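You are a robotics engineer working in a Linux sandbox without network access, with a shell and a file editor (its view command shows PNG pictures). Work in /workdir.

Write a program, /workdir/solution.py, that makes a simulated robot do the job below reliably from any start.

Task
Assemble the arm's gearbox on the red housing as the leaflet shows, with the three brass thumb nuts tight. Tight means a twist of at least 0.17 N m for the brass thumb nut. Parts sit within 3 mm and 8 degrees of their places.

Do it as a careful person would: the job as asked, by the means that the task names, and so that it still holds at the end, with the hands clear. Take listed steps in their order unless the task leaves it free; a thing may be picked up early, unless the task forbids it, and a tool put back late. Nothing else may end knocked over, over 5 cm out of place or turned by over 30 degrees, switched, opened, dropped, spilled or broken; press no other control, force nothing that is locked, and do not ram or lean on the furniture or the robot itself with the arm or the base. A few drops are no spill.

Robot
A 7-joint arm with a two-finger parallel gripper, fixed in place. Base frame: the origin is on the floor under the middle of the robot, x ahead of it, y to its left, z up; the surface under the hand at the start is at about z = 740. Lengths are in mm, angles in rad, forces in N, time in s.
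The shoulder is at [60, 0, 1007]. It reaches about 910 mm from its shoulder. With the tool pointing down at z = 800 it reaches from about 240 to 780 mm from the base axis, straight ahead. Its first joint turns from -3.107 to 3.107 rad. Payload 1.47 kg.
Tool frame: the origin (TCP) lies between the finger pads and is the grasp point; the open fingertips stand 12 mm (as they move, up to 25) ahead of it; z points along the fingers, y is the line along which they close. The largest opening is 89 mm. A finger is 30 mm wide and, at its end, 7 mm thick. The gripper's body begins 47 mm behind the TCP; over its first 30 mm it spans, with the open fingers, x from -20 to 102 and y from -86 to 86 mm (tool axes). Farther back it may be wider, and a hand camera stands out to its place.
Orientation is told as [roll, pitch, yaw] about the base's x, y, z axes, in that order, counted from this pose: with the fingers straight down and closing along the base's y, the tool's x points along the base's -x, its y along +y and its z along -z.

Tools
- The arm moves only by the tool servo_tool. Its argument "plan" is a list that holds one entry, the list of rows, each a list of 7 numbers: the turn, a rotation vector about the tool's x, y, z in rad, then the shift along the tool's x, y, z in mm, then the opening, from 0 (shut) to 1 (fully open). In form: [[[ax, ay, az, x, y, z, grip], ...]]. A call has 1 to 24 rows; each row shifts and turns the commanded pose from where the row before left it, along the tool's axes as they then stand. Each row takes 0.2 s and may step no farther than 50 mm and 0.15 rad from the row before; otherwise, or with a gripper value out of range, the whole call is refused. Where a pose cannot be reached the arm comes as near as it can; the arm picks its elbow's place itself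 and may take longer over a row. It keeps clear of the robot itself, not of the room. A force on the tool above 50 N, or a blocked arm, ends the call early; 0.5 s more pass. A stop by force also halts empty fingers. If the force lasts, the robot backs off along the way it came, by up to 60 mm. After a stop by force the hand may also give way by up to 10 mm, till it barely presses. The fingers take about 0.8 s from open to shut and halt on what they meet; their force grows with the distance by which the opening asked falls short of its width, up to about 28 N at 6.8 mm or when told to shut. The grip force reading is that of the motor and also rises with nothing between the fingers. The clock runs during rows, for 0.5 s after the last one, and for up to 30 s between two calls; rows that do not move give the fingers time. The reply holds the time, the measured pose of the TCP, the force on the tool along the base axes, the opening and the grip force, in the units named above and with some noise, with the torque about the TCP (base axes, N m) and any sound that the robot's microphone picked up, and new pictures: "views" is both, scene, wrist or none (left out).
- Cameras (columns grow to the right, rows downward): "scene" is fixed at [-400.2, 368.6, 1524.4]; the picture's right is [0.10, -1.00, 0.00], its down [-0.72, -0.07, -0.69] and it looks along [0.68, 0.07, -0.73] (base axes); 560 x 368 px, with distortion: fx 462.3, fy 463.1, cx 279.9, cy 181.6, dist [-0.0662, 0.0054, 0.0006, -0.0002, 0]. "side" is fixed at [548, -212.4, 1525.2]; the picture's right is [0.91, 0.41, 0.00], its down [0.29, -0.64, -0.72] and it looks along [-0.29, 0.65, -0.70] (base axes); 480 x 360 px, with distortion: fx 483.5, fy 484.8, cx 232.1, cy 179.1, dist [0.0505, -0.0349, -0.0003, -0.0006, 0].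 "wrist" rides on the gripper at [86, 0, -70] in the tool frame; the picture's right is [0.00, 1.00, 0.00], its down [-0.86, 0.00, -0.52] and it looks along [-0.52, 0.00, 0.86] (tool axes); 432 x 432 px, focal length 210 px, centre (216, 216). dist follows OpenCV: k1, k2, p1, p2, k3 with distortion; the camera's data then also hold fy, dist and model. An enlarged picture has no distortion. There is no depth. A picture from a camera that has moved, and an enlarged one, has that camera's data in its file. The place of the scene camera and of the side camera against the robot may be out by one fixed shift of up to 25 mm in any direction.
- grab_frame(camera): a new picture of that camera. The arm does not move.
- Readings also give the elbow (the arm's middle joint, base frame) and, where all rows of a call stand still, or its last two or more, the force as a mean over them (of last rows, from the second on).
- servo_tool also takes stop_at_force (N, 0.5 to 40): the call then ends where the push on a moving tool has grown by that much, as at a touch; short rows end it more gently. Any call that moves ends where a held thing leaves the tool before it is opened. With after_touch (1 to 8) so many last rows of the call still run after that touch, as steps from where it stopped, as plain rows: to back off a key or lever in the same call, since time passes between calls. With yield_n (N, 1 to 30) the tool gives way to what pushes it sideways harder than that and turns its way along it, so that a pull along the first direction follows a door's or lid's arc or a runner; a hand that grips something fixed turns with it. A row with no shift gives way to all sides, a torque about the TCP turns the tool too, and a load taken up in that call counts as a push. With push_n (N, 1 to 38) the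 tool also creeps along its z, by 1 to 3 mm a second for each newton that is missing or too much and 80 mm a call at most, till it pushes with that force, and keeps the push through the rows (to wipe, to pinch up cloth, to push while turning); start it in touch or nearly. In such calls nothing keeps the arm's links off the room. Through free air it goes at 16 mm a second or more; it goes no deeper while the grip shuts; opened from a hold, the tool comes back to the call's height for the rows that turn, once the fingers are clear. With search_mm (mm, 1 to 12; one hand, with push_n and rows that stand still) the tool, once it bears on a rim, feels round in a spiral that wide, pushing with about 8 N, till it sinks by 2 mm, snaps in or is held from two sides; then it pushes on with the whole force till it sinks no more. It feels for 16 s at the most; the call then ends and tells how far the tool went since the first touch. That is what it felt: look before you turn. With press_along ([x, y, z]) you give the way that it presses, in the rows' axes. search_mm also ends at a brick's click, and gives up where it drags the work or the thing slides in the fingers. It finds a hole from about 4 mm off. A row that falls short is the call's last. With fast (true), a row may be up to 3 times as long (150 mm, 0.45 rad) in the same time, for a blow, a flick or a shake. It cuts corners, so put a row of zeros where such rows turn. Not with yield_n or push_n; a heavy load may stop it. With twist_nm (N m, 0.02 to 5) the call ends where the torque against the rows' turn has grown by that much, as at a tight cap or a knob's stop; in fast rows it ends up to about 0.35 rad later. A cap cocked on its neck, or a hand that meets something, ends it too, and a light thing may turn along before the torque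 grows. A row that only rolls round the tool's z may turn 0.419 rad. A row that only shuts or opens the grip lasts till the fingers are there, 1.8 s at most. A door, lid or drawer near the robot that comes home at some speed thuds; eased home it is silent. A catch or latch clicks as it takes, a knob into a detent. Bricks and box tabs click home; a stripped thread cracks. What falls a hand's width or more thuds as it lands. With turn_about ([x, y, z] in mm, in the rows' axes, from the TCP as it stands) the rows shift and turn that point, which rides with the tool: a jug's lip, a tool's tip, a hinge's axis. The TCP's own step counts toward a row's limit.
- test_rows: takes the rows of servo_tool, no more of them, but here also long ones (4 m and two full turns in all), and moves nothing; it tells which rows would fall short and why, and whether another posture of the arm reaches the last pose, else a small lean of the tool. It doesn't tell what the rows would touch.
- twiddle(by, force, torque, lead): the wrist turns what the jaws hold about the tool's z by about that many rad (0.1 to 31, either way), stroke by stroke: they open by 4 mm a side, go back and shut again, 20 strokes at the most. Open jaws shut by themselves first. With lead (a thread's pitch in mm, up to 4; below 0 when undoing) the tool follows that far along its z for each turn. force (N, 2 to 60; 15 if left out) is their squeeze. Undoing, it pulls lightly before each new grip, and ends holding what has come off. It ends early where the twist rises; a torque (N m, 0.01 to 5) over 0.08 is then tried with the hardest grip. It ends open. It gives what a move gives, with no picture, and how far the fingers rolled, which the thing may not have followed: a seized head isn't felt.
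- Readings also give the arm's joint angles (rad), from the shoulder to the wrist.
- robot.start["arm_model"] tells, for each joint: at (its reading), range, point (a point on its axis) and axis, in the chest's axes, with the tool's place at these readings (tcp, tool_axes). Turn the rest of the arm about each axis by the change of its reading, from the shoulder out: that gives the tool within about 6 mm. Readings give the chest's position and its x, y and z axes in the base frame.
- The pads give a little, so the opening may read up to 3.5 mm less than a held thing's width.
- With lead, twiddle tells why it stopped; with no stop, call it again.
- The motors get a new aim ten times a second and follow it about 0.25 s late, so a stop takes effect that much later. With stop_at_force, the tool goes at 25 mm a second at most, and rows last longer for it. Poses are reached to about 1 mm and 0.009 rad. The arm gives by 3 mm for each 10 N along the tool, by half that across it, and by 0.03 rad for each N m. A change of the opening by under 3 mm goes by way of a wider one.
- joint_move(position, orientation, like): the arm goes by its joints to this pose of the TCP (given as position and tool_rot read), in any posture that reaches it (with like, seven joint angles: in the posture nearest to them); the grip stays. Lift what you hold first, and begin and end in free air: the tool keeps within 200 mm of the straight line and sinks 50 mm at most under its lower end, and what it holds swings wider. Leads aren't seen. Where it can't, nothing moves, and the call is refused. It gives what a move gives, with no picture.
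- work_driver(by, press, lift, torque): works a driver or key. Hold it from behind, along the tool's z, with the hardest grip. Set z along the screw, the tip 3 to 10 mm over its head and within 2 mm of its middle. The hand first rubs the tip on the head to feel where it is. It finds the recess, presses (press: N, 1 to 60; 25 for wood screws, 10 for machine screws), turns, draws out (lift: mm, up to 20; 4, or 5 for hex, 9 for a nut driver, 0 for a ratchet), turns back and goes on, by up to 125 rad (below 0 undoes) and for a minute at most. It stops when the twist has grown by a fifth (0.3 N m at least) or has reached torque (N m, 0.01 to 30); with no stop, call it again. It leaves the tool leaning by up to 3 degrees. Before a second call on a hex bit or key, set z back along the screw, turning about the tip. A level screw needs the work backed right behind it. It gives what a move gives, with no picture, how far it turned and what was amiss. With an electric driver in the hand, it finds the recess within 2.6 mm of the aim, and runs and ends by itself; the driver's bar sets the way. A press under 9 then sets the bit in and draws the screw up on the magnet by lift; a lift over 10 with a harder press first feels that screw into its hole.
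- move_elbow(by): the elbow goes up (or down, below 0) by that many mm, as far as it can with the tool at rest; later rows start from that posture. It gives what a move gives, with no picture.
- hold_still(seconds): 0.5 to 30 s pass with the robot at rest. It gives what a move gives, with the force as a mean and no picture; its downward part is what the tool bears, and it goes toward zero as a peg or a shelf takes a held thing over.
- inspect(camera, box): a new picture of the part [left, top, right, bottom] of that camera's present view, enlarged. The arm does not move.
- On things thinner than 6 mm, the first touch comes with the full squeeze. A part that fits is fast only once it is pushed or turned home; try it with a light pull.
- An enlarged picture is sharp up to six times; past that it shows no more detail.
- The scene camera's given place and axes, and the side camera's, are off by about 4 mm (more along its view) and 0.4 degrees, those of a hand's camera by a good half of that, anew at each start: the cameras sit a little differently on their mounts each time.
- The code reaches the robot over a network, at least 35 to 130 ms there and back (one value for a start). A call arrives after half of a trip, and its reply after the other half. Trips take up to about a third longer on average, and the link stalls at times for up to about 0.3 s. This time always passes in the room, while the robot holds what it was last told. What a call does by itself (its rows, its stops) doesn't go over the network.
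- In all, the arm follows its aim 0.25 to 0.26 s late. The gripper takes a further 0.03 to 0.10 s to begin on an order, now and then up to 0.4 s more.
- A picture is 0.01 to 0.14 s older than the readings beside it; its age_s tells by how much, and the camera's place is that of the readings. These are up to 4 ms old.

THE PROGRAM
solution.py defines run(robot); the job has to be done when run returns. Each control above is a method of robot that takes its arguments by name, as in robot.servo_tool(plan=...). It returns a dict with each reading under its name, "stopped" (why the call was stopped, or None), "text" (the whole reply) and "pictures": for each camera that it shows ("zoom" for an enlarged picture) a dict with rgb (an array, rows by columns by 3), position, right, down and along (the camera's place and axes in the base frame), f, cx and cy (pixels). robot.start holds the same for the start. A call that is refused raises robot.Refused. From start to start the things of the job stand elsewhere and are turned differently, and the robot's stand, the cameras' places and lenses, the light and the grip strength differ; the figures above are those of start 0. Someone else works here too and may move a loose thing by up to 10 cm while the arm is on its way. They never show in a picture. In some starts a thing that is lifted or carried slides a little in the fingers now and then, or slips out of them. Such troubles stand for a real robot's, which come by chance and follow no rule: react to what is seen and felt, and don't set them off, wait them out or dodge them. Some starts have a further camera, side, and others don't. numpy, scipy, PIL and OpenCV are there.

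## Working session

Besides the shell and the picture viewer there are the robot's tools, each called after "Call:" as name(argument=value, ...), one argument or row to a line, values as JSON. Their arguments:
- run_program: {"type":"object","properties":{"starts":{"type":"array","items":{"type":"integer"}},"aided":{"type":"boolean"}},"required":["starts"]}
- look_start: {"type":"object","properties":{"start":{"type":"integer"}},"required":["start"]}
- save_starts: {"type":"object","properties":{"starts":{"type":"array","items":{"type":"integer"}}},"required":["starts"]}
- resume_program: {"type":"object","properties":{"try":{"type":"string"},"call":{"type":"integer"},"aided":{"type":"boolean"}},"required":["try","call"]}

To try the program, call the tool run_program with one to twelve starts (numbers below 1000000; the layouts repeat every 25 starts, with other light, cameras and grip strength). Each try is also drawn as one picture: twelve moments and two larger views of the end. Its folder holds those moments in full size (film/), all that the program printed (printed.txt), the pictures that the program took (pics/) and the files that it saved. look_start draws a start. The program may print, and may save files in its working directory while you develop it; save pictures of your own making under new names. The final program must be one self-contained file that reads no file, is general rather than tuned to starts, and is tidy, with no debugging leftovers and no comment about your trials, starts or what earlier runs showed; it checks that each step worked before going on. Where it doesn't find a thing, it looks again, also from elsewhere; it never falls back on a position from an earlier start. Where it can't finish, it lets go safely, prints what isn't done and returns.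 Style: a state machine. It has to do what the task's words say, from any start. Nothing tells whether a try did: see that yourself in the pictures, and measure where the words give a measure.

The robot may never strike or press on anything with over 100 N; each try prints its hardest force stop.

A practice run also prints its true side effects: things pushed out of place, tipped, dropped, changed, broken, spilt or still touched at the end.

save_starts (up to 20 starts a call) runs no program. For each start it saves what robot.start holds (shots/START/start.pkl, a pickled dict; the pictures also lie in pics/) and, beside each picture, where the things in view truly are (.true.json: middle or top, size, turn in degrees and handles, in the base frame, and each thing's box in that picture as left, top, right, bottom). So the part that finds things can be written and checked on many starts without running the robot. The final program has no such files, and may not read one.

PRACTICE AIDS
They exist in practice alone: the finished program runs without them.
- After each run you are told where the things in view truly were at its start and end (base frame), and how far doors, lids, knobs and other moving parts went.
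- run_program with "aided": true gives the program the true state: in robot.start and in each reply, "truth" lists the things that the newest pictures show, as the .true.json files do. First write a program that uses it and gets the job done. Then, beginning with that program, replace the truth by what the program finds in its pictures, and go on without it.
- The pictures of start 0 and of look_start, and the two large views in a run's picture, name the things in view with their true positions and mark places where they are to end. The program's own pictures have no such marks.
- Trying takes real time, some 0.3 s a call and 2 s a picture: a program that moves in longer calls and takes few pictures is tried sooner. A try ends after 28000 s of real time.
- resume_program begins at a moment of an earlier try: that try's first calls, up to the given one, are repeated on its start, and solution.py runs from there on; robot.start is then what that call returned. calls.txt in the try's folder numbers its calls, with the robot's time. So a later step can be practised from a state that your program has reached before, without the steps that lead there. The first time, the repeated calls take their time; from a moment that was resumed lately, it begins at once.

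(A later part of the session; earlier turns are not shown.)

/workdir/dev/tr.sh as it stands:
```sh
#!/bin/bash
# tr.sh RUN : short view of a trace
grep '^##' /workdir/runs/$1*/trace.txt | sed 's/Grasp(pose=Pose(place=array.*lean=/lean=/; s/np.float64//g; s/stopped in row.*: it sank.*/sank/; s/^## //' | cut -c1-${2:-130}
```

Call:
run_program(
  starts=[25,26,29,30],
  aided=true,
)

```text
start 25: the program ran to its end; ended at 783 s after 312 calls; force stops 0; side effects: none; picture: runs/009_start25/film.png
truly, at the start (base frame, mm): brass cam middle [407.0, 456.0, 746.0], turned 179.0 degrees; ball bearing middle [218.0, 809.0, 746.0], turned -153.0 degrees; lobed disc middle [201.0, 387.0, 749.0], turned -58.0 degrees; roller middle [285.0, 325.0, 750.0], turned 87.0 degrees; roller middle [110.0, 562.0, 750.0], turned -140.0 degrees; roller middle [2.0, 534.0, 750.0], turned 69.0 degrees; roller middle [107.0, 491.0, 750.0], turned 129.0 degrees; roller middle [96.0, 388.0, 750.0], turned 36.0 degrees; roller middle [196.0, 662.0, 750.0], turned -154.0 degrees; roller middle [26.0, 596.0, 750.0], turned -93.0 degrees; output flange middle [337.0, 199.0, 764.0], turned -99.0 degrees; spoked cover middle [561.0, 309.0, 748.0], turned 66.0 degrees; brass thumb nut middle [287.0, 572.0, 747.0], turned 127.0 degrees; brass thumb nut middle [128.0, 652.0, 747.0], turned -21.0 degrees; brass thumb nut middle [188.0, 595.0, 747.0], turned 5.0 degrees
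truly, at the end (base frame, mm): brass cam middle [269.0, 477.0, 804.0], turned -46.0 degrees; ball bearing middle [269.0, 478.0, 804.0], turned -98.0 degrees; lobed disc middle [269.0, 478.0, 807.0], turned -46.0 degrees; roller middle [300.0, 447.0, 808.0], turned 170.0 degrees; roller middle [292.0, 518.0, 808.0], turned 147.0 degrees; roller middle [262.0, 434.0, 808.0], turned 90.0 degrees; roller middle [313.0, 484.0, 808.0], turned 77.0 degrees; roller middle [224.0, 495.0, 808.0], turned -49.0 degrees; roller middle [252.0, 523.0, 808.0], turned -162.0 degrees; roller middle [228.0, 455.0, 808.0], turned -135.0 degrees; output flange middle [267.0, 480.0, 824.0], turned -46.0 degrees; spoked cover middle [260.0, 482.0, 829.0], turned 75.0 degrees; brass thumb nut middle [310.0, 523.0, 833.0], turned 96.0 degrees; brass thumb nut middle [166.0, 700.0, 747.0], turned 13.0 degrees; brass thumb nut middle [208.0, 495.0, 833.0], turned -19.0 degrees; leaflet middle [496.0, 720.0, 873.0], turned -44.0 degrees
truly, parts that move: teal mailer left inner wall turns from 90 (shut) to 0 (open) degrees: -0 at the start, -0 to -0 on the way, -0 at the end; teal mailer left lid wing turns from 90 (shut) to 0 (open) degrees: 0 at the start, 0 to 0 on the way, 0 at the end

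start 26: the program ran to its end; ended at 134 s after 81 calls; force stops 0; side effects: none; picture: runs/009_start26/film.png
truly, at the start (base frame, mm): brass cam middle [527.0, 94.0, 746.0], turned -106.0 degrees; ball bearing middle [503.0, 168.0, 746.0], turned -97.0 degrees; lobed disc middle [534.0, -128.0, 749.0], turned 85.0 degrees; roller middle [480.0, 216.0, 750.0], turned 68.0 degrees; roller middle [685.0, 28.0, 750.0], turned 34.0 degrees; roller middle [402.0, -41.0, 750.0], turned 155.0 degrees; roller middle [652.0, 66.0, 750.0], turned 161.0 degrees; roller middle [630.0, 255.0, 750.0], turned 97.0 degrees; roller middle [510.0, 55.0, 750.0], turned -101.0 degrees; roller middle [710.0, 90.0, 750.0], turned -151.0 degrees; output flange middle [434.0, -233.0, 764.0], turned 166.0 degrees; spoked cover middle [683.0, -171.0, 748.0], turned -176.0 degrees; brass thumb nut middle [496.0, -10.0, 747.0], turned 11.0 degrees; brass thumb nut middle [571.0, 275.0, 747.0], turned 18.0 degrees; brass thumb nut middle [604.0, 209.0, 747.0], turned 76.0 degrees
truly, at the end (base frame, mm): brass cam middle [578.0, -3.0, 804.0], turned -88.0 degrees; ball bearing middle [579.0, -3.0, 804.0], turned -83.0 degrees; lobed disc middle [534.0, -127.0, 749.0], turned 83.0 degrees; roller middle [480.0, 216.0, 750.0], turned 68.0 degrees; roller middle [685.0, 28.0, 750.0], turned 34.0 degrees; roller middle [402.0, -41.0, 750.0], turned 155.0 degrees; roller middle [652.0, 66.0, 750.0], turned 161.0 degrees; roller middle [630.0, 255.0, 750.0], turned 97.0 degrees; roller middle [510.0, 55.0, 750.0], turned -101.0 degrees; roller middle [710.0, 90.0, 750.0], turned -151.0 degrees; output flange middle [434.0, -233.0, 764.0], turned 166.0 degrees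; spoked cover middle [683.0, -171.0, 748.0], turned -176.0 degrees; brass thumb nut middle [496.0, -10.0, 747.0], turned 11.0 degrees; brass thumb nut middle [571.0, 275.0, 747.0], turned 18.0 degrees; brass thumb nut middle [604.0, 209.0, 747.0], turned 76.0 degrees; teal mailer left inner wall middle [489.0, -386.0, 741.0], turned to -0.0 degrees (shut 90.0, open 0.0)
truly, parts that move: teal mailer left inner wall turns from 90 (shut) to 0 (open) degrees: -0 at the start, -0 to -0 on the way, -0 at the end

start 29: the program ran to its end; ended at 832 s after 357 calls; force stops 0; side effects: none; picture: runs/009_start29/film.png
truly, at the start (base frame, mm): brass cam middle [145.0, 445.0, 746.0], turned -61.0 degrees; ball bearing middle [318.0, 389.0, 746.0], turned 8.0 degrees; lobed disc middle [194.0, 297.0, 749.0], turned 100.0 degrees; roller middle [348.0, 330.0, 750.0], turned 19.0 degrees; roller middle [111.0, 569.0, 750.0], turned -145.0 degrees; roller middle [102.0, 484.0, 750.0], turned 145.0 degrees; roller middle [283.0, 615.0, 750.0], turned -93.0 degrees; roller middle [175.0, 476.0, 750.0], turned -142.0 degrees; roller middle [229.0, 757.0, 750.0], turned -173.0 degrees; roller middle [90.0, 436.0, 750.0], turned -152.0 degrees; output flange middle [468.0, 269.0, 764.0], turned 140.0 degrees; spoked cover middle [434.0, 453.0, 748.0], turned -94.0 degrees; brass thumb nut middle [91.0, 655.0, 747.0], turned 37.0 degrees; brass thumb nut middle [226.0, 556.0, 747.0], turned 137.0 degrees; brass thumb nut middle [319.0, 553.0, 747.0], turned -65.0 degrees; teal mailer left inner wall middle [477.0, 143.0, 741.0], turned to -0.0 degrees (shut 90.0, open 0.0)
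truly, at the end (base frame, mm): brass cam middle [269.0, 477.0, 804.0], turned -45.0 degrees; lobed disc middle [269.0, 477.0, 807.0], turned 76.0 degrees; roller middle [252.0, 523.0, 808.0], turned 42.0 degrees; roller middle [224.0, 494.0, 808.0], turned 128.0 degrees; roller middle [292.0, 519.0, 808.0], turned 72.0 degrees; roller middle [313.0, 484.0, 808.0], turned -135.0 degrees; roller middle [300.0, 447.0, 808.0], turned -176.0 degrees; roller middle [262.0, 434.0, 808.0], turned -111.0 degrees; roller middle [228.0, 455.0, 808.0], turned -180.0 degrees; output flange middle [267.0, 479.0, 824.0], turned -164.0 degrees; spoked cover middle [272.0, 485.0, 829.0], turned -45.0 degrees; brass thumb nut middle [91.0, 655.0, 747.0], turned 15.0 degrees; brass thumb nut middle [208.0, 495.0, 833.0], turned 72.0 degrees; brass thumb nut middle [310.0, 523.0, 833.0], turned -96.0 degrees; folded club t-shirt middle [-194.0, 743.0, 771.0], turned -44.0 degrees; leaflet middle [466.0, 739.0, 873.0], turned -39.0 degrees
truly, parts that move: teal mailer left inner wall turns from 90 (shut) to 0 (open) degrees: -0 at the start, -0 to -0 on the way, -0 at the end

start 30: the program ran to its end; ended at 406 s after 267 calls; force stops 0; side effects: gear flange on the floor; picture: runs/009_start30/film.png
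truly, at the start (base frame, mm): brass cam middle [528.0, 618.0, 746.0], turned -120.0 degrees; ball bearing middle [352.0, 764.0, 746.0], turned 115.0 degrees; lobed disc middle [358.0, 389.0, 749.0], turned -81.0 degrees; roller middle [596.0, 411.0, 750.0], turned 39.0 degrees; roller middle [275.0, 557.0, 750.0], turned -78.0 degrees; roller middle [266.0, 673.0, 750.0], turned -33.0 degrees; roller middle [560.0, 463.0, 750.0], turned -174.0 degrees; roller middle [388.0, 637.0, 750.0], turned 121.0 degrees; roller middle [288.0, 437.0, 750.0], turned -151.0 degrees; roller middle [365.0, 558.0, 750.0], turned -44.0 degrees; output flange middle [561.0, 264.0, 764.0], turned 48.0 degrees; spoked cover middle [675.0, 345.0, 748.0], turned -47.0 degrees; brass thumb nut middle [186.0, 574.0, 747.0], turned 131.0 degrees; brass thumb nut middle [235.0, 753.0, 747.0], turned 93.0 degrees; brass thumb nut middle [434.0, 748.0, 747.0], turned -57.0 degrees
truly, at the end (base frame, mm): brass cam middle [446.0, 513.0, 804.0], turned -45.0 degrees; ball bearing middle [446.0, 513.0, 804.0], turned 105.0 degrees; lobed disc middle [447.0, 513.0, 807.0], turned -106.0 degrees; roller middle [405.0, 490.0, 808.0], turned 56.0 degrees; roller middle [429.0, 558.0, 808.0], turned -73.0 degrees; roller middle [439.0, 469.0, 808.0], turned 17.0 degrees; roller middle [490.0, 520.0, 808.0], turned -164.0 degrees; roller middle [469.0, 554.0, 808.0], turned 69.0 degrees; roller middle [401.0, 530.0, 808.0], turned 144.0 degrees; roller middle [477.0, 482.0, 808.0], turned -74.0 degrees; output flange middle [848.0, 57.0, 93.0], turned -9.0 degrees; spoked cover middle [675.0, 345.0, 748.0], turned -47.0 degrees; brass thumb nut middle [186.0, 574.0, 747.0], turned 131.0 degrees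; brass thumb nut middle [235.0, 753.0, 747.0], turned 93.0 degrees; brass thumb nut middle [434.0, 748.0, 747.0], turned -57.0 degrees; teal mailer left inner wall middle [654.0, 179.0, 741.0], turned to -0.0 degrees (shut 90.0, open 0.0)
truly, parts that move: teal mailer left inner wall turns from 90 (shut) to 0 (open) degrees: -0 at the start, -0 to -0 on the way, -0 at the end
```

```bash
cd /workdir/dev; for s in 25 26 29 30; do echo "== $s"; ./tr.sh 009_start$s | grep -v "^hover.*lean=0.0)" | tail -22; done
```

```text
== 25
insert flange False 2.1 [-0.8 -3.3  6.2] [-0.85  0.52]
seated [ 0.99 -0.64 -0.  ] -0.1 0.81
held [-0.11 -0.19 -0.  ] -0.2 0.85 43.6
held [ 0.07 -0.36 -0.  ] -0.2 0.77 43.6
insert cover True 22.3 [-0.5 -0.4 -0.4] [0.38 0.3 ]
seated [ 0.71 -0.13  0.  ] 6.1 0.75
held [-0.38  0.11  0.  ] 0.0 0.87 23.5
held [-0.47  0.03 -0.  ] -0.0 0.88 23.5
insert nut True 33.7 [-0.6  0.3  1.3] [-0.13 -0.14]
twiddle 30.8 None 19.024
twiddle 27.4 None 18.85
twiddle 27.4 the twist at the wrist rose to the torque asked for 0.192
seated [0.13 0.04 0.  ] -0.0 0.93
held [-0.68  0.02 -0.  ] -0.0 0.91 22.4
held [-0.6   0.05  0.  ] 0.0 0.89 22.4
insert nut True 34.0 [-0.1 -0.3  0. ] [-0.02  0.4 ]
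twiddle 30.5 None 18.5
twiddle 26.8 None 18.85
twiddle 26.6 the twist at the wrist rose to the torque asked for 0.785
seated [ 0.54  0.17 -0.  ] 0.0 0.87
held [ 0.02 -0.    0.  ] 0.0 0.93 22.4
carry nut NG: 24, DISC: 24, FLANGE: 24, COVER: 50}.get(step.kind, 0)) - step.seat + 5) * UP))
== 26
leaflet [214. -30.   0.] 0.0 0.5156726
held [-0.61  0.01 -0.  ] -1.1 0.9 20.0
held [-0.66  0.01 -0.  ] -0.7 0.89 20.0
insert cam False 0.0 [-1.5  1.5  4.2] [ 0.   -0.63]
seated [-0.33 -0.02 -0.  ] 6.7 0.58
held [-0.52 -0.    0.  ] 0.0 0.7 29.7
held [-0.65  0.06  0.  ] -0.0 0.88 29.7
insert bearing False -0.1 [-2.7 -1.3  5.2] [ 0.59 -0.35]
seated [-0.16  0.36  0.  ] 61.0 0.95
held [-0.71 -0.04 -0.  ] -0.2 0.85 39.3
grip disc Traceback (most recent call last):
== 29
insert cover False 22.7 [ 1.3 -0.9  2.9] [-0.32 -0.25]
seated [-0.19 -0.32 -0.  ] 0.4 0.74
held [-0.69  0.    0.  ] 0.0 0.89 23.9
held [-0.69 -0.11 -0.  ] 0.0 0.89 23.9
held [-0.72 -0.01  0.  ] 0.0 0.94 24.2
held [-0.77  0.08 -0.  ] 0.0 0.94 24.2
insert nut True 33.6 [-0.9 -3.1  1.7] [-0.15 -0.14]
twiddle 30.7 None 19.024
twiddle 28.7 None 15.708
twiddle 28.4 the twist at the wrist rose to the torque asked for 3.194
seated [-0.3   0.24  0.  ] -0.0 0.93
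held [-1.25  0.07 -0.  ] -0.0 0.95 22.2
held [-1.2   0.01  0.  ] 0.0 0.93 22.2
held [-0.36  0.02  0.  ] -0.0 0.71 21.8
held [-1.01 -0.    0.  ] 0.0 0.87 21.8
insert nut True 34.0 [-0.4  0.9  0.9] [0.25 0.4 ]
twiddle 30.8 None 18.5
twiddle 27.2 None 18.85
twiddle 26.7 the twist at the wrist rose to the torque asked for 0.785
seated [ 0.    0.02 -0.  ] -0.0 0.94
held [-0.15  0.19 -0.  ] -0.0 0.94 24.2
carry nut ING: 24, DISC: 24, FLANGE: 24, COVER: 50}.get(step.kind, 0)) - step.seat + 5) * UP))
== 30
held [-0.3   0.01 -0.  ] -0.0 0.89 16.0
insert roller False -0.2 [-1.7 -2.4  5.2] [0.05 0.08]
seated [-0.3  -0.06  0.  ] -0.0 0.77
held [-0.92 -0.02  0.  ] -0.0 0.83 15.7
held [-0.85  0.    0.  ] -0.0 0.89 15.7
insert roller False 0.0 [-1.5 -1.5  5. ] [0.48 0.79]
seated [-0.23  0.11  0.  ] 0.0 0.82
held [-0.08 -0.    0.  ] -0.0 0.93 15.8
held [-0.08 -0.06  0.  ] 0.0 0.95 15.8
insert roller False 0.2 [-1.  -2.1  5. ] [0.49 0.09]
seated [ 0.07 -0.02 -0.  ] -0.0 0.82
held [-0.49  0.02 -0.  ] 0.0 0.87 15.8
held [-0.44 -0.06 -0.  ] -0.0 0.84 15.8
insert roller False -0.0 [-0.8 -0.7  4.6] [0.15 0.08]
seated [-0.11  0.35 -0.  ] -0.0 0.84
held [-0.45 -0.09 -0.  ] 0.0 0.91 15.7
held [-0.44  0.01 -0.  ] -0.0 0.91 15.7
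insert roller True 19.4 [-0.6  0.5 -0.7] [0.04 0.24]
search -0.5 [ 0.  -0.8 -0.2] sank
seated [-0.37  0.36 -0.01] 0.0 0.77
held [ 0.06  0.04 -0.  ] -0.1 0.77 27.4
carry flange NG: 24, DISC: 24, FLANGE: 24, COVER: 50}.get(step.kind, 0)) - step.seat + 5) * UP))
```

```bash
cd /workdir/runs; for s in 25 26 29 30; do echo "== $s"; grep -n -B9 -A0 '^## \(carry\|grip\) ' 009_start$s/trace.txt | cut -c1-330 ; tail -2 009_start$s/trace.txt; done
```

```text
== 25
485-307 inspect {'camera': 'wrist', 'box': [182, 194, 258, 270]} grip nut
486-## hover nut Grasp(pose=Pose(place=array([128.17, 651.39, 769.05]), heading=np.float64(1.4665209998071738), lean=0.0), opening=40.0, aside=0.0) [-0.41  0.54  0.  ] 0.9420289855072463
487-308 776.6 servo 10 {'stop_at_force': 8} p[129.1, 650.9, 769.2] r[-0.002, 0.001, -1.672] F[-0.5, -0.1, 0.9] T[0.0, 0.02, -0.01] w39.7/0.0 j3=0.054 j7=0.021 
488-309 777.9 servo 1  p[129.0, 651.0, 769.4] r[-0.004, 0.001, -1.672] F[-0.5, -0.1, -0.7] T[-0.02, 0.03, 0.03] w22.4/22.1 j3=0.054 j7=0.021 mean force: [-0.23, 0.29, 0.29]
489-310 inspect {'camera': 'wrist', 'box': [181, 224, 259, 302]} grip nut
490-## held [ 0.02 -0.    0.  ] 0.0 0.93 22.4
491-311 779.9 servo 6  p[127.5, 650.3, 791.0] r[-0.004, 0.001, -1.672] F[0.1, -0.1, -0.3] T[0.01, -0.01, 0.01] w22.4/22.1 j3=0.059 j7=0.023 
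492-==== carry nut
493-312 783.1 servo 15  p[236.1, 488.1, 887.0] r[0.002, -0.002, -1.951] F[3.3, -0.7, 1.2] T[0.05, 0.29, 0.0] w0.0/17.7 j3=-0.033 j7=0.03 heard: thud | stopped in row 13: the held thing left the tool; the commanded pose is now the measured one
494:## carry nut NG: 24, DISC: 24, FLANGE: 24, COVER: 50}.get(step.kind, 0)) - step.seat + 5) * UP))
<run_path>.Setback: stopped in row 13: the held thing left the tool; the commanded pose is now the measured one

== 26
105-75 126.3 servo 10  p[535.1, -128.7, 882.5] r[0.0, 0.002, 2.079] F[0.2, 0.3, 0.5] T[-0.03, -0.01, 0.03] w55.4/0.1 j3=0.157 j7=0.826 
106-76 127.8 servo 5  p[534.1, -127.2, 800.8] r[0.0, 0.0, 2.079] F[0.2, 0.4, 0.3] T[0.0, 0.0, -0.02] w55.4/0.0 j3=0.138 j7=0.852 
107-77 inspect {'camera': 'wrist', 'box': [127, 145, 294, 312]} grip disc
108-## hover disc Grasp(pose=Pose(place=array([ 534.31, -127.44,  773.14]), heading=np.float64(-1.0624961251084295), lean=0.0), opening=56.0, aside=0.0) [-0.62  0.08  0.  ] 0.9090909090909091
109-78 130.5 servo 10 {'stop_at_force': 8} p[534.8, -127.7, 773.8] r[0.0, 0.0, 2.08] F[0.8, 0.1, 0.0] T[0.03, -0.02, -0.01] w55.4/0.1 j3=0.126 j7=0.859 
110-79 132.2 servo 1  p[534.8, -127.6, 774.0] r[0.0, 0.002, 2.079] F[-0.5, -0.4, -0.7] T[-0.02, 0.01, -0.02] w39.3/27.4 j3=0.126 j7=0.86 mean force: [0.19, 0.11, 0.23]
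111-80 inspect {'camera': 'wrist', 'box': [118, 165, 303, 350]} grip disc
112-## held [-0.71 -0.04 -0.  ] -0.2 0.85 39.3
113-81 134.5 servo 6  p[535.4, -127.1, 796.0] r[-0.002, 0.002, 2.08] F[0.7, 0.1, -0.7] T[-0.02, -0.02, 0.01] w0.1/21.7 j3=0.131 j7=0.853 stopped in row 6: the held thing left the tool; the commanded pose is now the measured one
114:## grip disc Traceback (most recent call last):
<run_path>.Setback: stopped in row 6: the held thing left the tool; the commanded pose is now the measured one

== 29
546-352 inspect {'camera': 'wrist', 'box': [179, 195, 254, 270]} grip nut
547-## hover nut Grasp(pose=Pose(place=array([ 90.6 , 654.51, 768.85]), heading=np.float64(1.524082358799012), lean=0.0), opening=40.0, aside=0.0) [-0.06  0.42  0.  ] 0.9565217391304348
548-353 827.1 servo 10 {'stop_at_force': 8} p[90.1, 656.2, 769.1] r[0.0, 0.002, -1.62] F[0.2, -0.5, -0.3] T[0.0, 0.01, 0.01] w39.8/0.2 j3=0.052 j7=0.031 
549-354 828.3 servo 1  p[89.7, 655.3, 769.1] r[0.0, 0.002, -1.62] F[0.4, -0.1, -0.6] T[-0.02, 0.02, 0.04] w24.2/28.0 j3=0.054 j7=0.031 mean force: [-0.17, -0.13, -0.22]
550-355 inspect {'camera': 'wrist', 'box': [175, 227, 252, 304]} grip nut
551-## held [-0.15  0.19 -0.  ] -0.0 0.94 24.2
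552-356 830.2 servo 6  p[90.7, 654.9, 790.8] r[0.0, 0.003, -1.62] F[0.0, 0.1, 0.1] T[0.06, 0.0, 0.02] w24.2/27.6 j3=0.058 j7=0.031 
553-==== carry nut
554-357 832.4 servo 15  p[122.3, 624.0, 888.0] r[0.006, 0.009, -1.681] F[3.6, -0.1, 0.3] T[-0.03, 0.29, 0.01] w0.0/23.1 j3=0.026 j7=0.028 stopped in row 8: the held thing left the tool; the commanded pose is now the measured one
555:## carry nut ING: 24, DISC: 24, FLANGE: 24, COVER: 50}.get(step.kind, 0)) - step.seat + 5) * UP))
<run_path>.Setback: stopped in row 8: the held thing left the tool; the commanded pose is now the measured one

== 30
401-262 inspect {'camera': 'wrist', 'box': [148, 163, 283, 298]} grip flange
402-## hover flange Grasp(pose=Pose(place=array([561.07, 264.39, 793.98]), heading=np.float64(0.48551642007405515), lean=0.0), opening=44.0, aside=0.0) [0.37 0.02 0.  ] 0.7790697674418605
403-263 400.7 servo 12 {'stop_at_force': 8} p[561.5, 264.7, 793.7] r[-0.002, -0.003, -2.649] F[-0.4, -0.2, -0.3] T[0.04, 0.03, 0.01] w43.7/0.0 j3=0.216 j7=0.098 
404-264 401.9 servo 1  p[561.4, 264.6, 794.2] r[-0.002, -0.003, -2.658] F[-0.4, 0.8, -0.2] T[-0.03, 0.0, 0.02] w27.4/23.3 j3=0.216 j7=0.105 mean force: [-0.19, 0.01, 0.03]
405-265 inspect {'camera': 'wrist', 'box': [136, 193, 294, 351]} grip flange
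406-## held [ 0.06  0.04 -0.  ] -0.1 0.77 27.4
407-266 403.7 servo 6  p[561.8, 264.3, 816.3] r[-0.002, -0.002, -2.658] F[-0.2, 0.3, -0.4] T[-0.02, 0.04, 0.01] w27.4/22.7 j3=0.223 j7=0.096 
408-==== carry flange
409-267 406.2 servo 15  p[520.5, 349.2, 912.2] r[-0.005, -0.002, -2.506] F[-2.2, 3.0, 0.1] T[-0.26, -0.21, -0.01] w0.0/18.4 j3=0.309 j7=0.099 heard: thud | stopped in row 10: the held thing left the tool; the commanded pose is now the measured one
410:## carry flange NG: 24, DISC: 24, FLANGE: 24, COVER: 50}.get(step.kind, 0)) - step.seat + 5) * UP))
<run_path>.Setback: stopped in row 10: the held thing left the tool; the commanded pose is now the measured one
```

View /workdir/runs/009_start30/film.png

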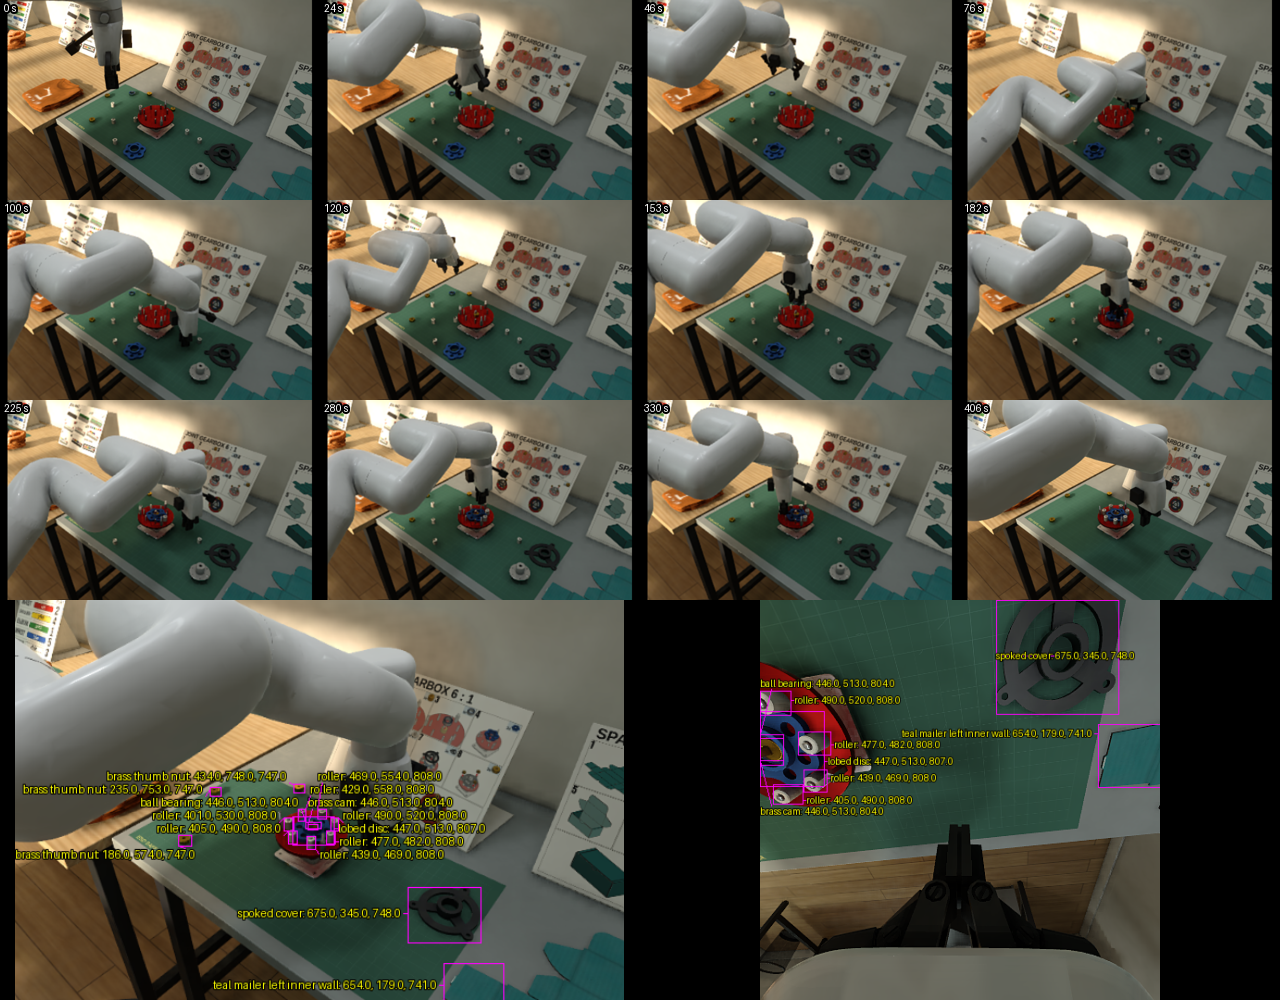

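```bash
cd /workdir/dev
for s in 25 29 30; do echo "== $s"; ./tr.sh 009_start$s | grep -v "^hover.*lean=0.0), opening=.*aside=0.0" | awk '/^held/{printf "%s | ", $0; next} {print}' | sed 's/held //g; s/  */ /g' | cut -c1-220 | grep -v "^seated\|^twid" ; done
```

```text
== 25
leaflet [238. -2. 0.] 0.0 0.5421824
[-0.58 -0.03 -0. ] -4.7 0.93 19.8 | [-0.65 0.04 0. ] -0.2 0.96 19.8 | insert cam True 0.0 [-0.1 -0.9 0.1] [0.1 0.2]
hover bearing lean=0.5), opening=46.0, aside=(-10.285425892666279)) [-0.1 0.09 0. ] 1.0
[-0.02 0.01 -0.01] 0.0 0.93 29.2 | [ 0.03 -0.07 0.02] 0.0 0.83 29.2 | [-0.31 0.11 -0. ] 0.0 0.81 29.6 | [-0.32 -0.08 -0. ] 0.0 0.9 29.6 | insert bearing False -0.1 [0. 0.3 5.3] [-0.41 0.49]
[-0.34 -0.55 -0. ] 1.0 0.56 39.4 | [-0.16 0.06 0. ] -0.0 0.81 39.4 | insert disc False -0.2 [-1.2 -1.7 4.6] [-0.18 1.11]
[-0.16 -0.08 -0. ] 0.0 0.87 15.8 | [-0.12 0.02 -0. ] -0.0 0.91 15.8 | insert roller False -0.1 [-1.5 -3.8 5.1] [0.03 0.08]
[-0.1 -0.11 -0. ] -0.0 0.91 15.4 | [-0.14 0.02 0. ] 0.0 0.93 15.4 | insert roller True 19.9 [-0.6 0. -0.4] [0.14 0.86]
search -0.4 [ 1.2 -0.5 1.4] sank
[-0.43 0. -0. ] 0.0 0.91 15.7 | [-0.42 -0.02 0. ] 0.0 0.93 15.7 | insert roller False -0.2 [-1.3 -0.4 5.1] [ 0.02 -0.14]
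[-0.07 0.02 0. ] -0.0 0.98 16.0 | [-0.24 -0.03 -0. ] 0.0 0.83 16.0 | insert roller False 0.2 [-2.3 -1.9 5.4] [ 0.27 -0.05]
[-0.24 -0.07 -0. ] -0.0 0.93 15.9 | [-0.3 -0.05 0. ] -0.0 0.89 15.9 | insert roller True 0.0 [-0.8 -1.1 -0.3] [0.37 0.45]
[ 0.03 -0.03 0. ] -0.0 0.93 16.2 | [-0.02 -0.03 -0. ] 0.0 0.93 16.2 | insert roller False -0.4 [-1.1 -3.4 7.5] [-0.21 0.16]
[-0.44 -0.05 -0. ] -0.0 0.92 16.3 | [-0.46 0.01 -0. ] -0.0 0.98 16.3 | insert roller True 20.0 [-0.8 -0.4 0.2] [-0.8 0.49]
search -1.5 [ 0.1 -1. 1.8] sank
[ 0.52 -0.1 0. ] -0.2 0.71 26.6 | [ 0.71 -0.14 -0. ] -0.3 0.78 26.6 | insert flange False 2.1 [-0.8 -3.3 6.2] [-0.85 0.52]
[-0.11 -0.19 -0. ] -0.2 0.85 43.6 | [ 0.07 -0.36 -0. ] -0.2 0.77 43.6 | insert cover True 22.3 [-0.5 -0.4 -0.4] [0.38 0.3 ]
[-0.38 0.11 0. ] 0.0 0.87 23.5 | [-0.47 0.03 -0. ] -0.0 0.88 23.5 | insert nut True 33.7 [-0.6 0.3 1.3] [-0.13 -0.14]
[-0.68 0.02 -0. ] -0.0 0.91 22.4 | [-0.6 0.05 0. ] 0.0 0.89 22.4 | insert nut True 34.0 [-0.1 -0.3 0. ] [-0.02 0.4 ]
[ 0.02 -0. 0. ] 0.0 0.93 22.4 | carry nut NG: 24, DISC: 24, FLANGE: 24, COVER: 50}.get(step.kind, 0)) - step.seat + 5) * UP))
== 29
leaflet [232. 26. 0.] 5.000000000000001 0.5555849
[-0.43 0.13 0. ] -0.5 0.99 19.9 | [-0.44 0.09 0. ] -1.5 0.96 19.9 | insert cam True 0.2 [-2.3 -2.8 1.8] [-0.26 0.25]
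[-0.93 0.12 -0. ] 0.0 0.88 29.9 | [-0.88 0.09 -0. ] 0.0 0.89 29.9 | insert bearing True -0.2 [-0.3 -0.8 0.2] [0.62 0.77]
[-0.81 0.12 0. ] -0.1 0.84 39.6 | [-0.83 -0.05 0. ] -0.2 0.85 39.6 | insert disc False -0.2 [-0.2 -2.9 8.1] [0.08 0.9 ]
hover roller lean=0.0), opening=32.0, aside=5.0) [ 0.37 -0.78 0. ] 0.42857142857142855
[-0.94 0.07 -0. ] -0.0 0.36 15.5 | [-0.86 0.02 0. ] 0.0 0.98 15.5 | [-1.22 0.07 -0. ] 0.0 0.84 15.8 | [-1.14 0.08 0. ] -0.0 0.93 15.8 | insert roller False 0.2 [-1.3 -5.1 6.9] [0.21 0.1 ]
[-0.85 0.1 0. ] -0.0 0.91 15.4 | [-0.87 0.19 -0. ] 0.0 0.95 15.4 | insert roller False 0.0 [-0.5 -0.8 5.8] [ 0.38 -0.01]
[-0.52 0.12 0. ] -0.0 0.89 16.0 | [-0.54 0.16 0. ] -0.0 0.98 16.0 | insert roller False -0.2 [ 0.8 -2.4 3. ] [0.18 0.23]
[-1.19 0.09 -0. ] -0.0 0.91 15.9 | [-1.13 0.02 0. ] -0.0 0.93 15.9 | insert roller False -0.3 [1.7 0.5 2.5] [-0.04 0.05]
[-0.46 0.06 0. ] -0.0 0.89 15.7 | [-0.4 0.14 0. ] 0.0 0.93 15.7 | insert roller False -0.2 [0.3 1.6 4.5] [-0.18 -0.27]
[-0.99 0.1 0. ] 0.0 0.91 16.0 | [-0.98 0.1 0. ] -0.0 0.93 16.0 | insert roller False -0.3 [-0.1 -0.5 5.4] [-0.06 0.19]
hover roller lean=0.35), opening=32.0, aside=(-8.209198059469088)) [ 0.59 -0.01 0. ] 0.875
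[-0.31 0.12 -0.11] 0.0 0.89 15.3 | [-0.2 0.08 -0.07] -0.0 0.84 15.3 | [-0.91 0.13 -0.01] 0.0 0.91 15.5 | [-0.74 0.11 0. ] -0.0 0.98 15.5 | insert roller True -0.2 [-0.1 0. 0.2] [-0.44 0.15]
[-0.2 0.08 -0. ] -0.0 0.64 27.3 | [-0.24 0.06 -0. ] -0.1 0.67 27.3 | insert flange False 2.0 [-1.7 -2.8 5.3] [0.58 0.23]
[-0.6 0.1 0. ] 0.1 0.83 43.6 | [-0.51 0.14 0. ] 0.1 0.81 43.6 | insert cover False 22.7 [ 1.3 -0.9 2.9] [-0.32 -0.25]
hover nut lean=0.0), opening=40.0, aside=-5.0) [ 0.06 -0.05 0. ] 0.8985507246376812
[-0.69 0. 0. ] 0.0 0.89 23.9 | [-0.69 -0.11 -0. ] 0.0 0.89 23.9 | [-0.72 -0.01 0. ] 0.0 0.94 24.2 | [-0.77 0.08 -0. ] 0.0 0.94 24.2 | insert nut True 33.6 [-0.9 -3.1 1.7] [-0.15 -0.14]
hover nut lean=0.0), opening=40.0, aside=-5.0) [-0.03 0.43 0. ] 0.8260869565217391
[-1.25 0.07 -0. ] -0.0 0.95 22.2 | [-1.2 0.01 0. ] 0.0 0.93 22.2 | [-0.36 0.02 0. ] -0.0 0.71 21.8 | [-1.01 -0. 0. ] 0.0 0.87 21.8 | insert nut True 34.0 [-0.4 0.9 0.9] [0.25 0.4 ]
[-0.15 0.19 -0. ] -0.0 0.94 24.2 | carry nut ING: 24, DISC: 24, FLANGE: 24, COVER: 50}.get(step.kind, 0)) - step.seat + 5) * UP))
== 30
leaflet [229. -38. 0.] -9.0 0.5992592
hover cam lean=0.35), opening=36.0, aside=(-8.209198059469088)) [0.26 0.01 0. ] 0.9767441860465116
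[0.13 0.04 0.05] -1.6 0.94 19.8 | [0.15 0.03 0.05] -1.2 0.92 19.8 | [-1.08 -0.07 0. ] -1.8 0.94 19.9 | [-1.13 -0.01 0. ] -2.1 0.9 19.9 | insert cam False -0.0 [-0.6 -1.5 5.5] [0.21 0.19]
hover bearing lean=0.5), opening=46.0, aside=(-10.285425892666279)) [-0.13 0.25 0. ] 1.0
[0.25 0.04 0.14] 0.0 0.96 30.2 | [ 0.21 -0.01 0.12] 0.0 0.94 30.2 | [-0.48 -0.02 -0. ] 0.0 0.87 29.6 | [-0.43 0. 0. ] -0.0 0.87 29.6 | insert bearing False -0.0 [ 0. -1.7 4.2] [0.12 0.31]
[-0.77 -0.07 -0. ] -0.3 0.82 38.6 | [-0.77 0.02 -0. ] -0.2 0.84 38.6 | insert disc False -0.2 [0.1 1.1 4.5] [0.57 0.47]
[-0.36 -0.01 0. ] 0.0 0.89 15.7 | [-0.45 -0.01 -0. ] -0.0 0.96 15.7 | insert roller True 20.0 [ 0.5 -0.4 1. ] [0.18 0.8 ]
search -0.4 [-0.7 -0.4 0.3] sank
[ 0.03 -0.06 -0. ] -0.0 0.91 15.5 | [-0.14 0.01 -0. ] 0.0 0.73 15.5 | insert roller True 19.8 [ 0. -0.1 0.4] [0.6 0.38]
search -0.4 [0.3 1.5 0.8] sank
hover roller lean=0.0), opening=32.0, aside=5.0) [-0.1 -0.03 0. ] 0.8392857142857143
[-0.05 -0.06 0. ] 0.0 0.91 15.9 | [-0.08 -0.06 -0. ] -0.0 0.91 15.9 | [-0.28 -0.02 -0. ] -0.0 0.93 16.0 | [-0.3 0.01 -0. ] -0.0 0.89 16.0 | insert roller False -0.2 [-1.7 -2.4 5.2] [0.05 0.08]
[-0.92 -0.02 0. ] -0.0 0.83 15.7 | [-0.85 0. 0. ] -0.0 0.89 15.7 | insert roller False 0.0 [-1.5 -1.5 5. ] [0.48 0.79]
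[-0.08 -0. 0. ] -0.0 0.93 15.8 | [-0.08 -0.06 0. ] 0.0 0.95 15.8 | insert roller False 0.2 [-1. -2.1 5. ] [0.49 0.09]
[-0.49 0.02 -0. ] 0.0 0.87 15.8 | [-0.44 -0.06 -0. ] -0.0 0.84 15.8 | insert roller False -0.0 [-0.8 -0.7 4.6] [0.15 0.08]
[-0.45 -0.09 -0. ] 0.0 0.91 15.7 | [-0.44 0.01 -0. ] -0.0 0.91 15.7 | insert roller True 19.4 [-0.6 0.5 -0.7] [0.04 0.24]
search -0.5 [ 0. -0.8 -0.2] sank
[ 0.06 0.04 -0. ] -0.1 0.77 27.4 | carry flange NG: 24, DISC: 24, FLANGE: 24, COVER: 50}.get(step.kind, 0)) - step.seat + 5) * UP))
```

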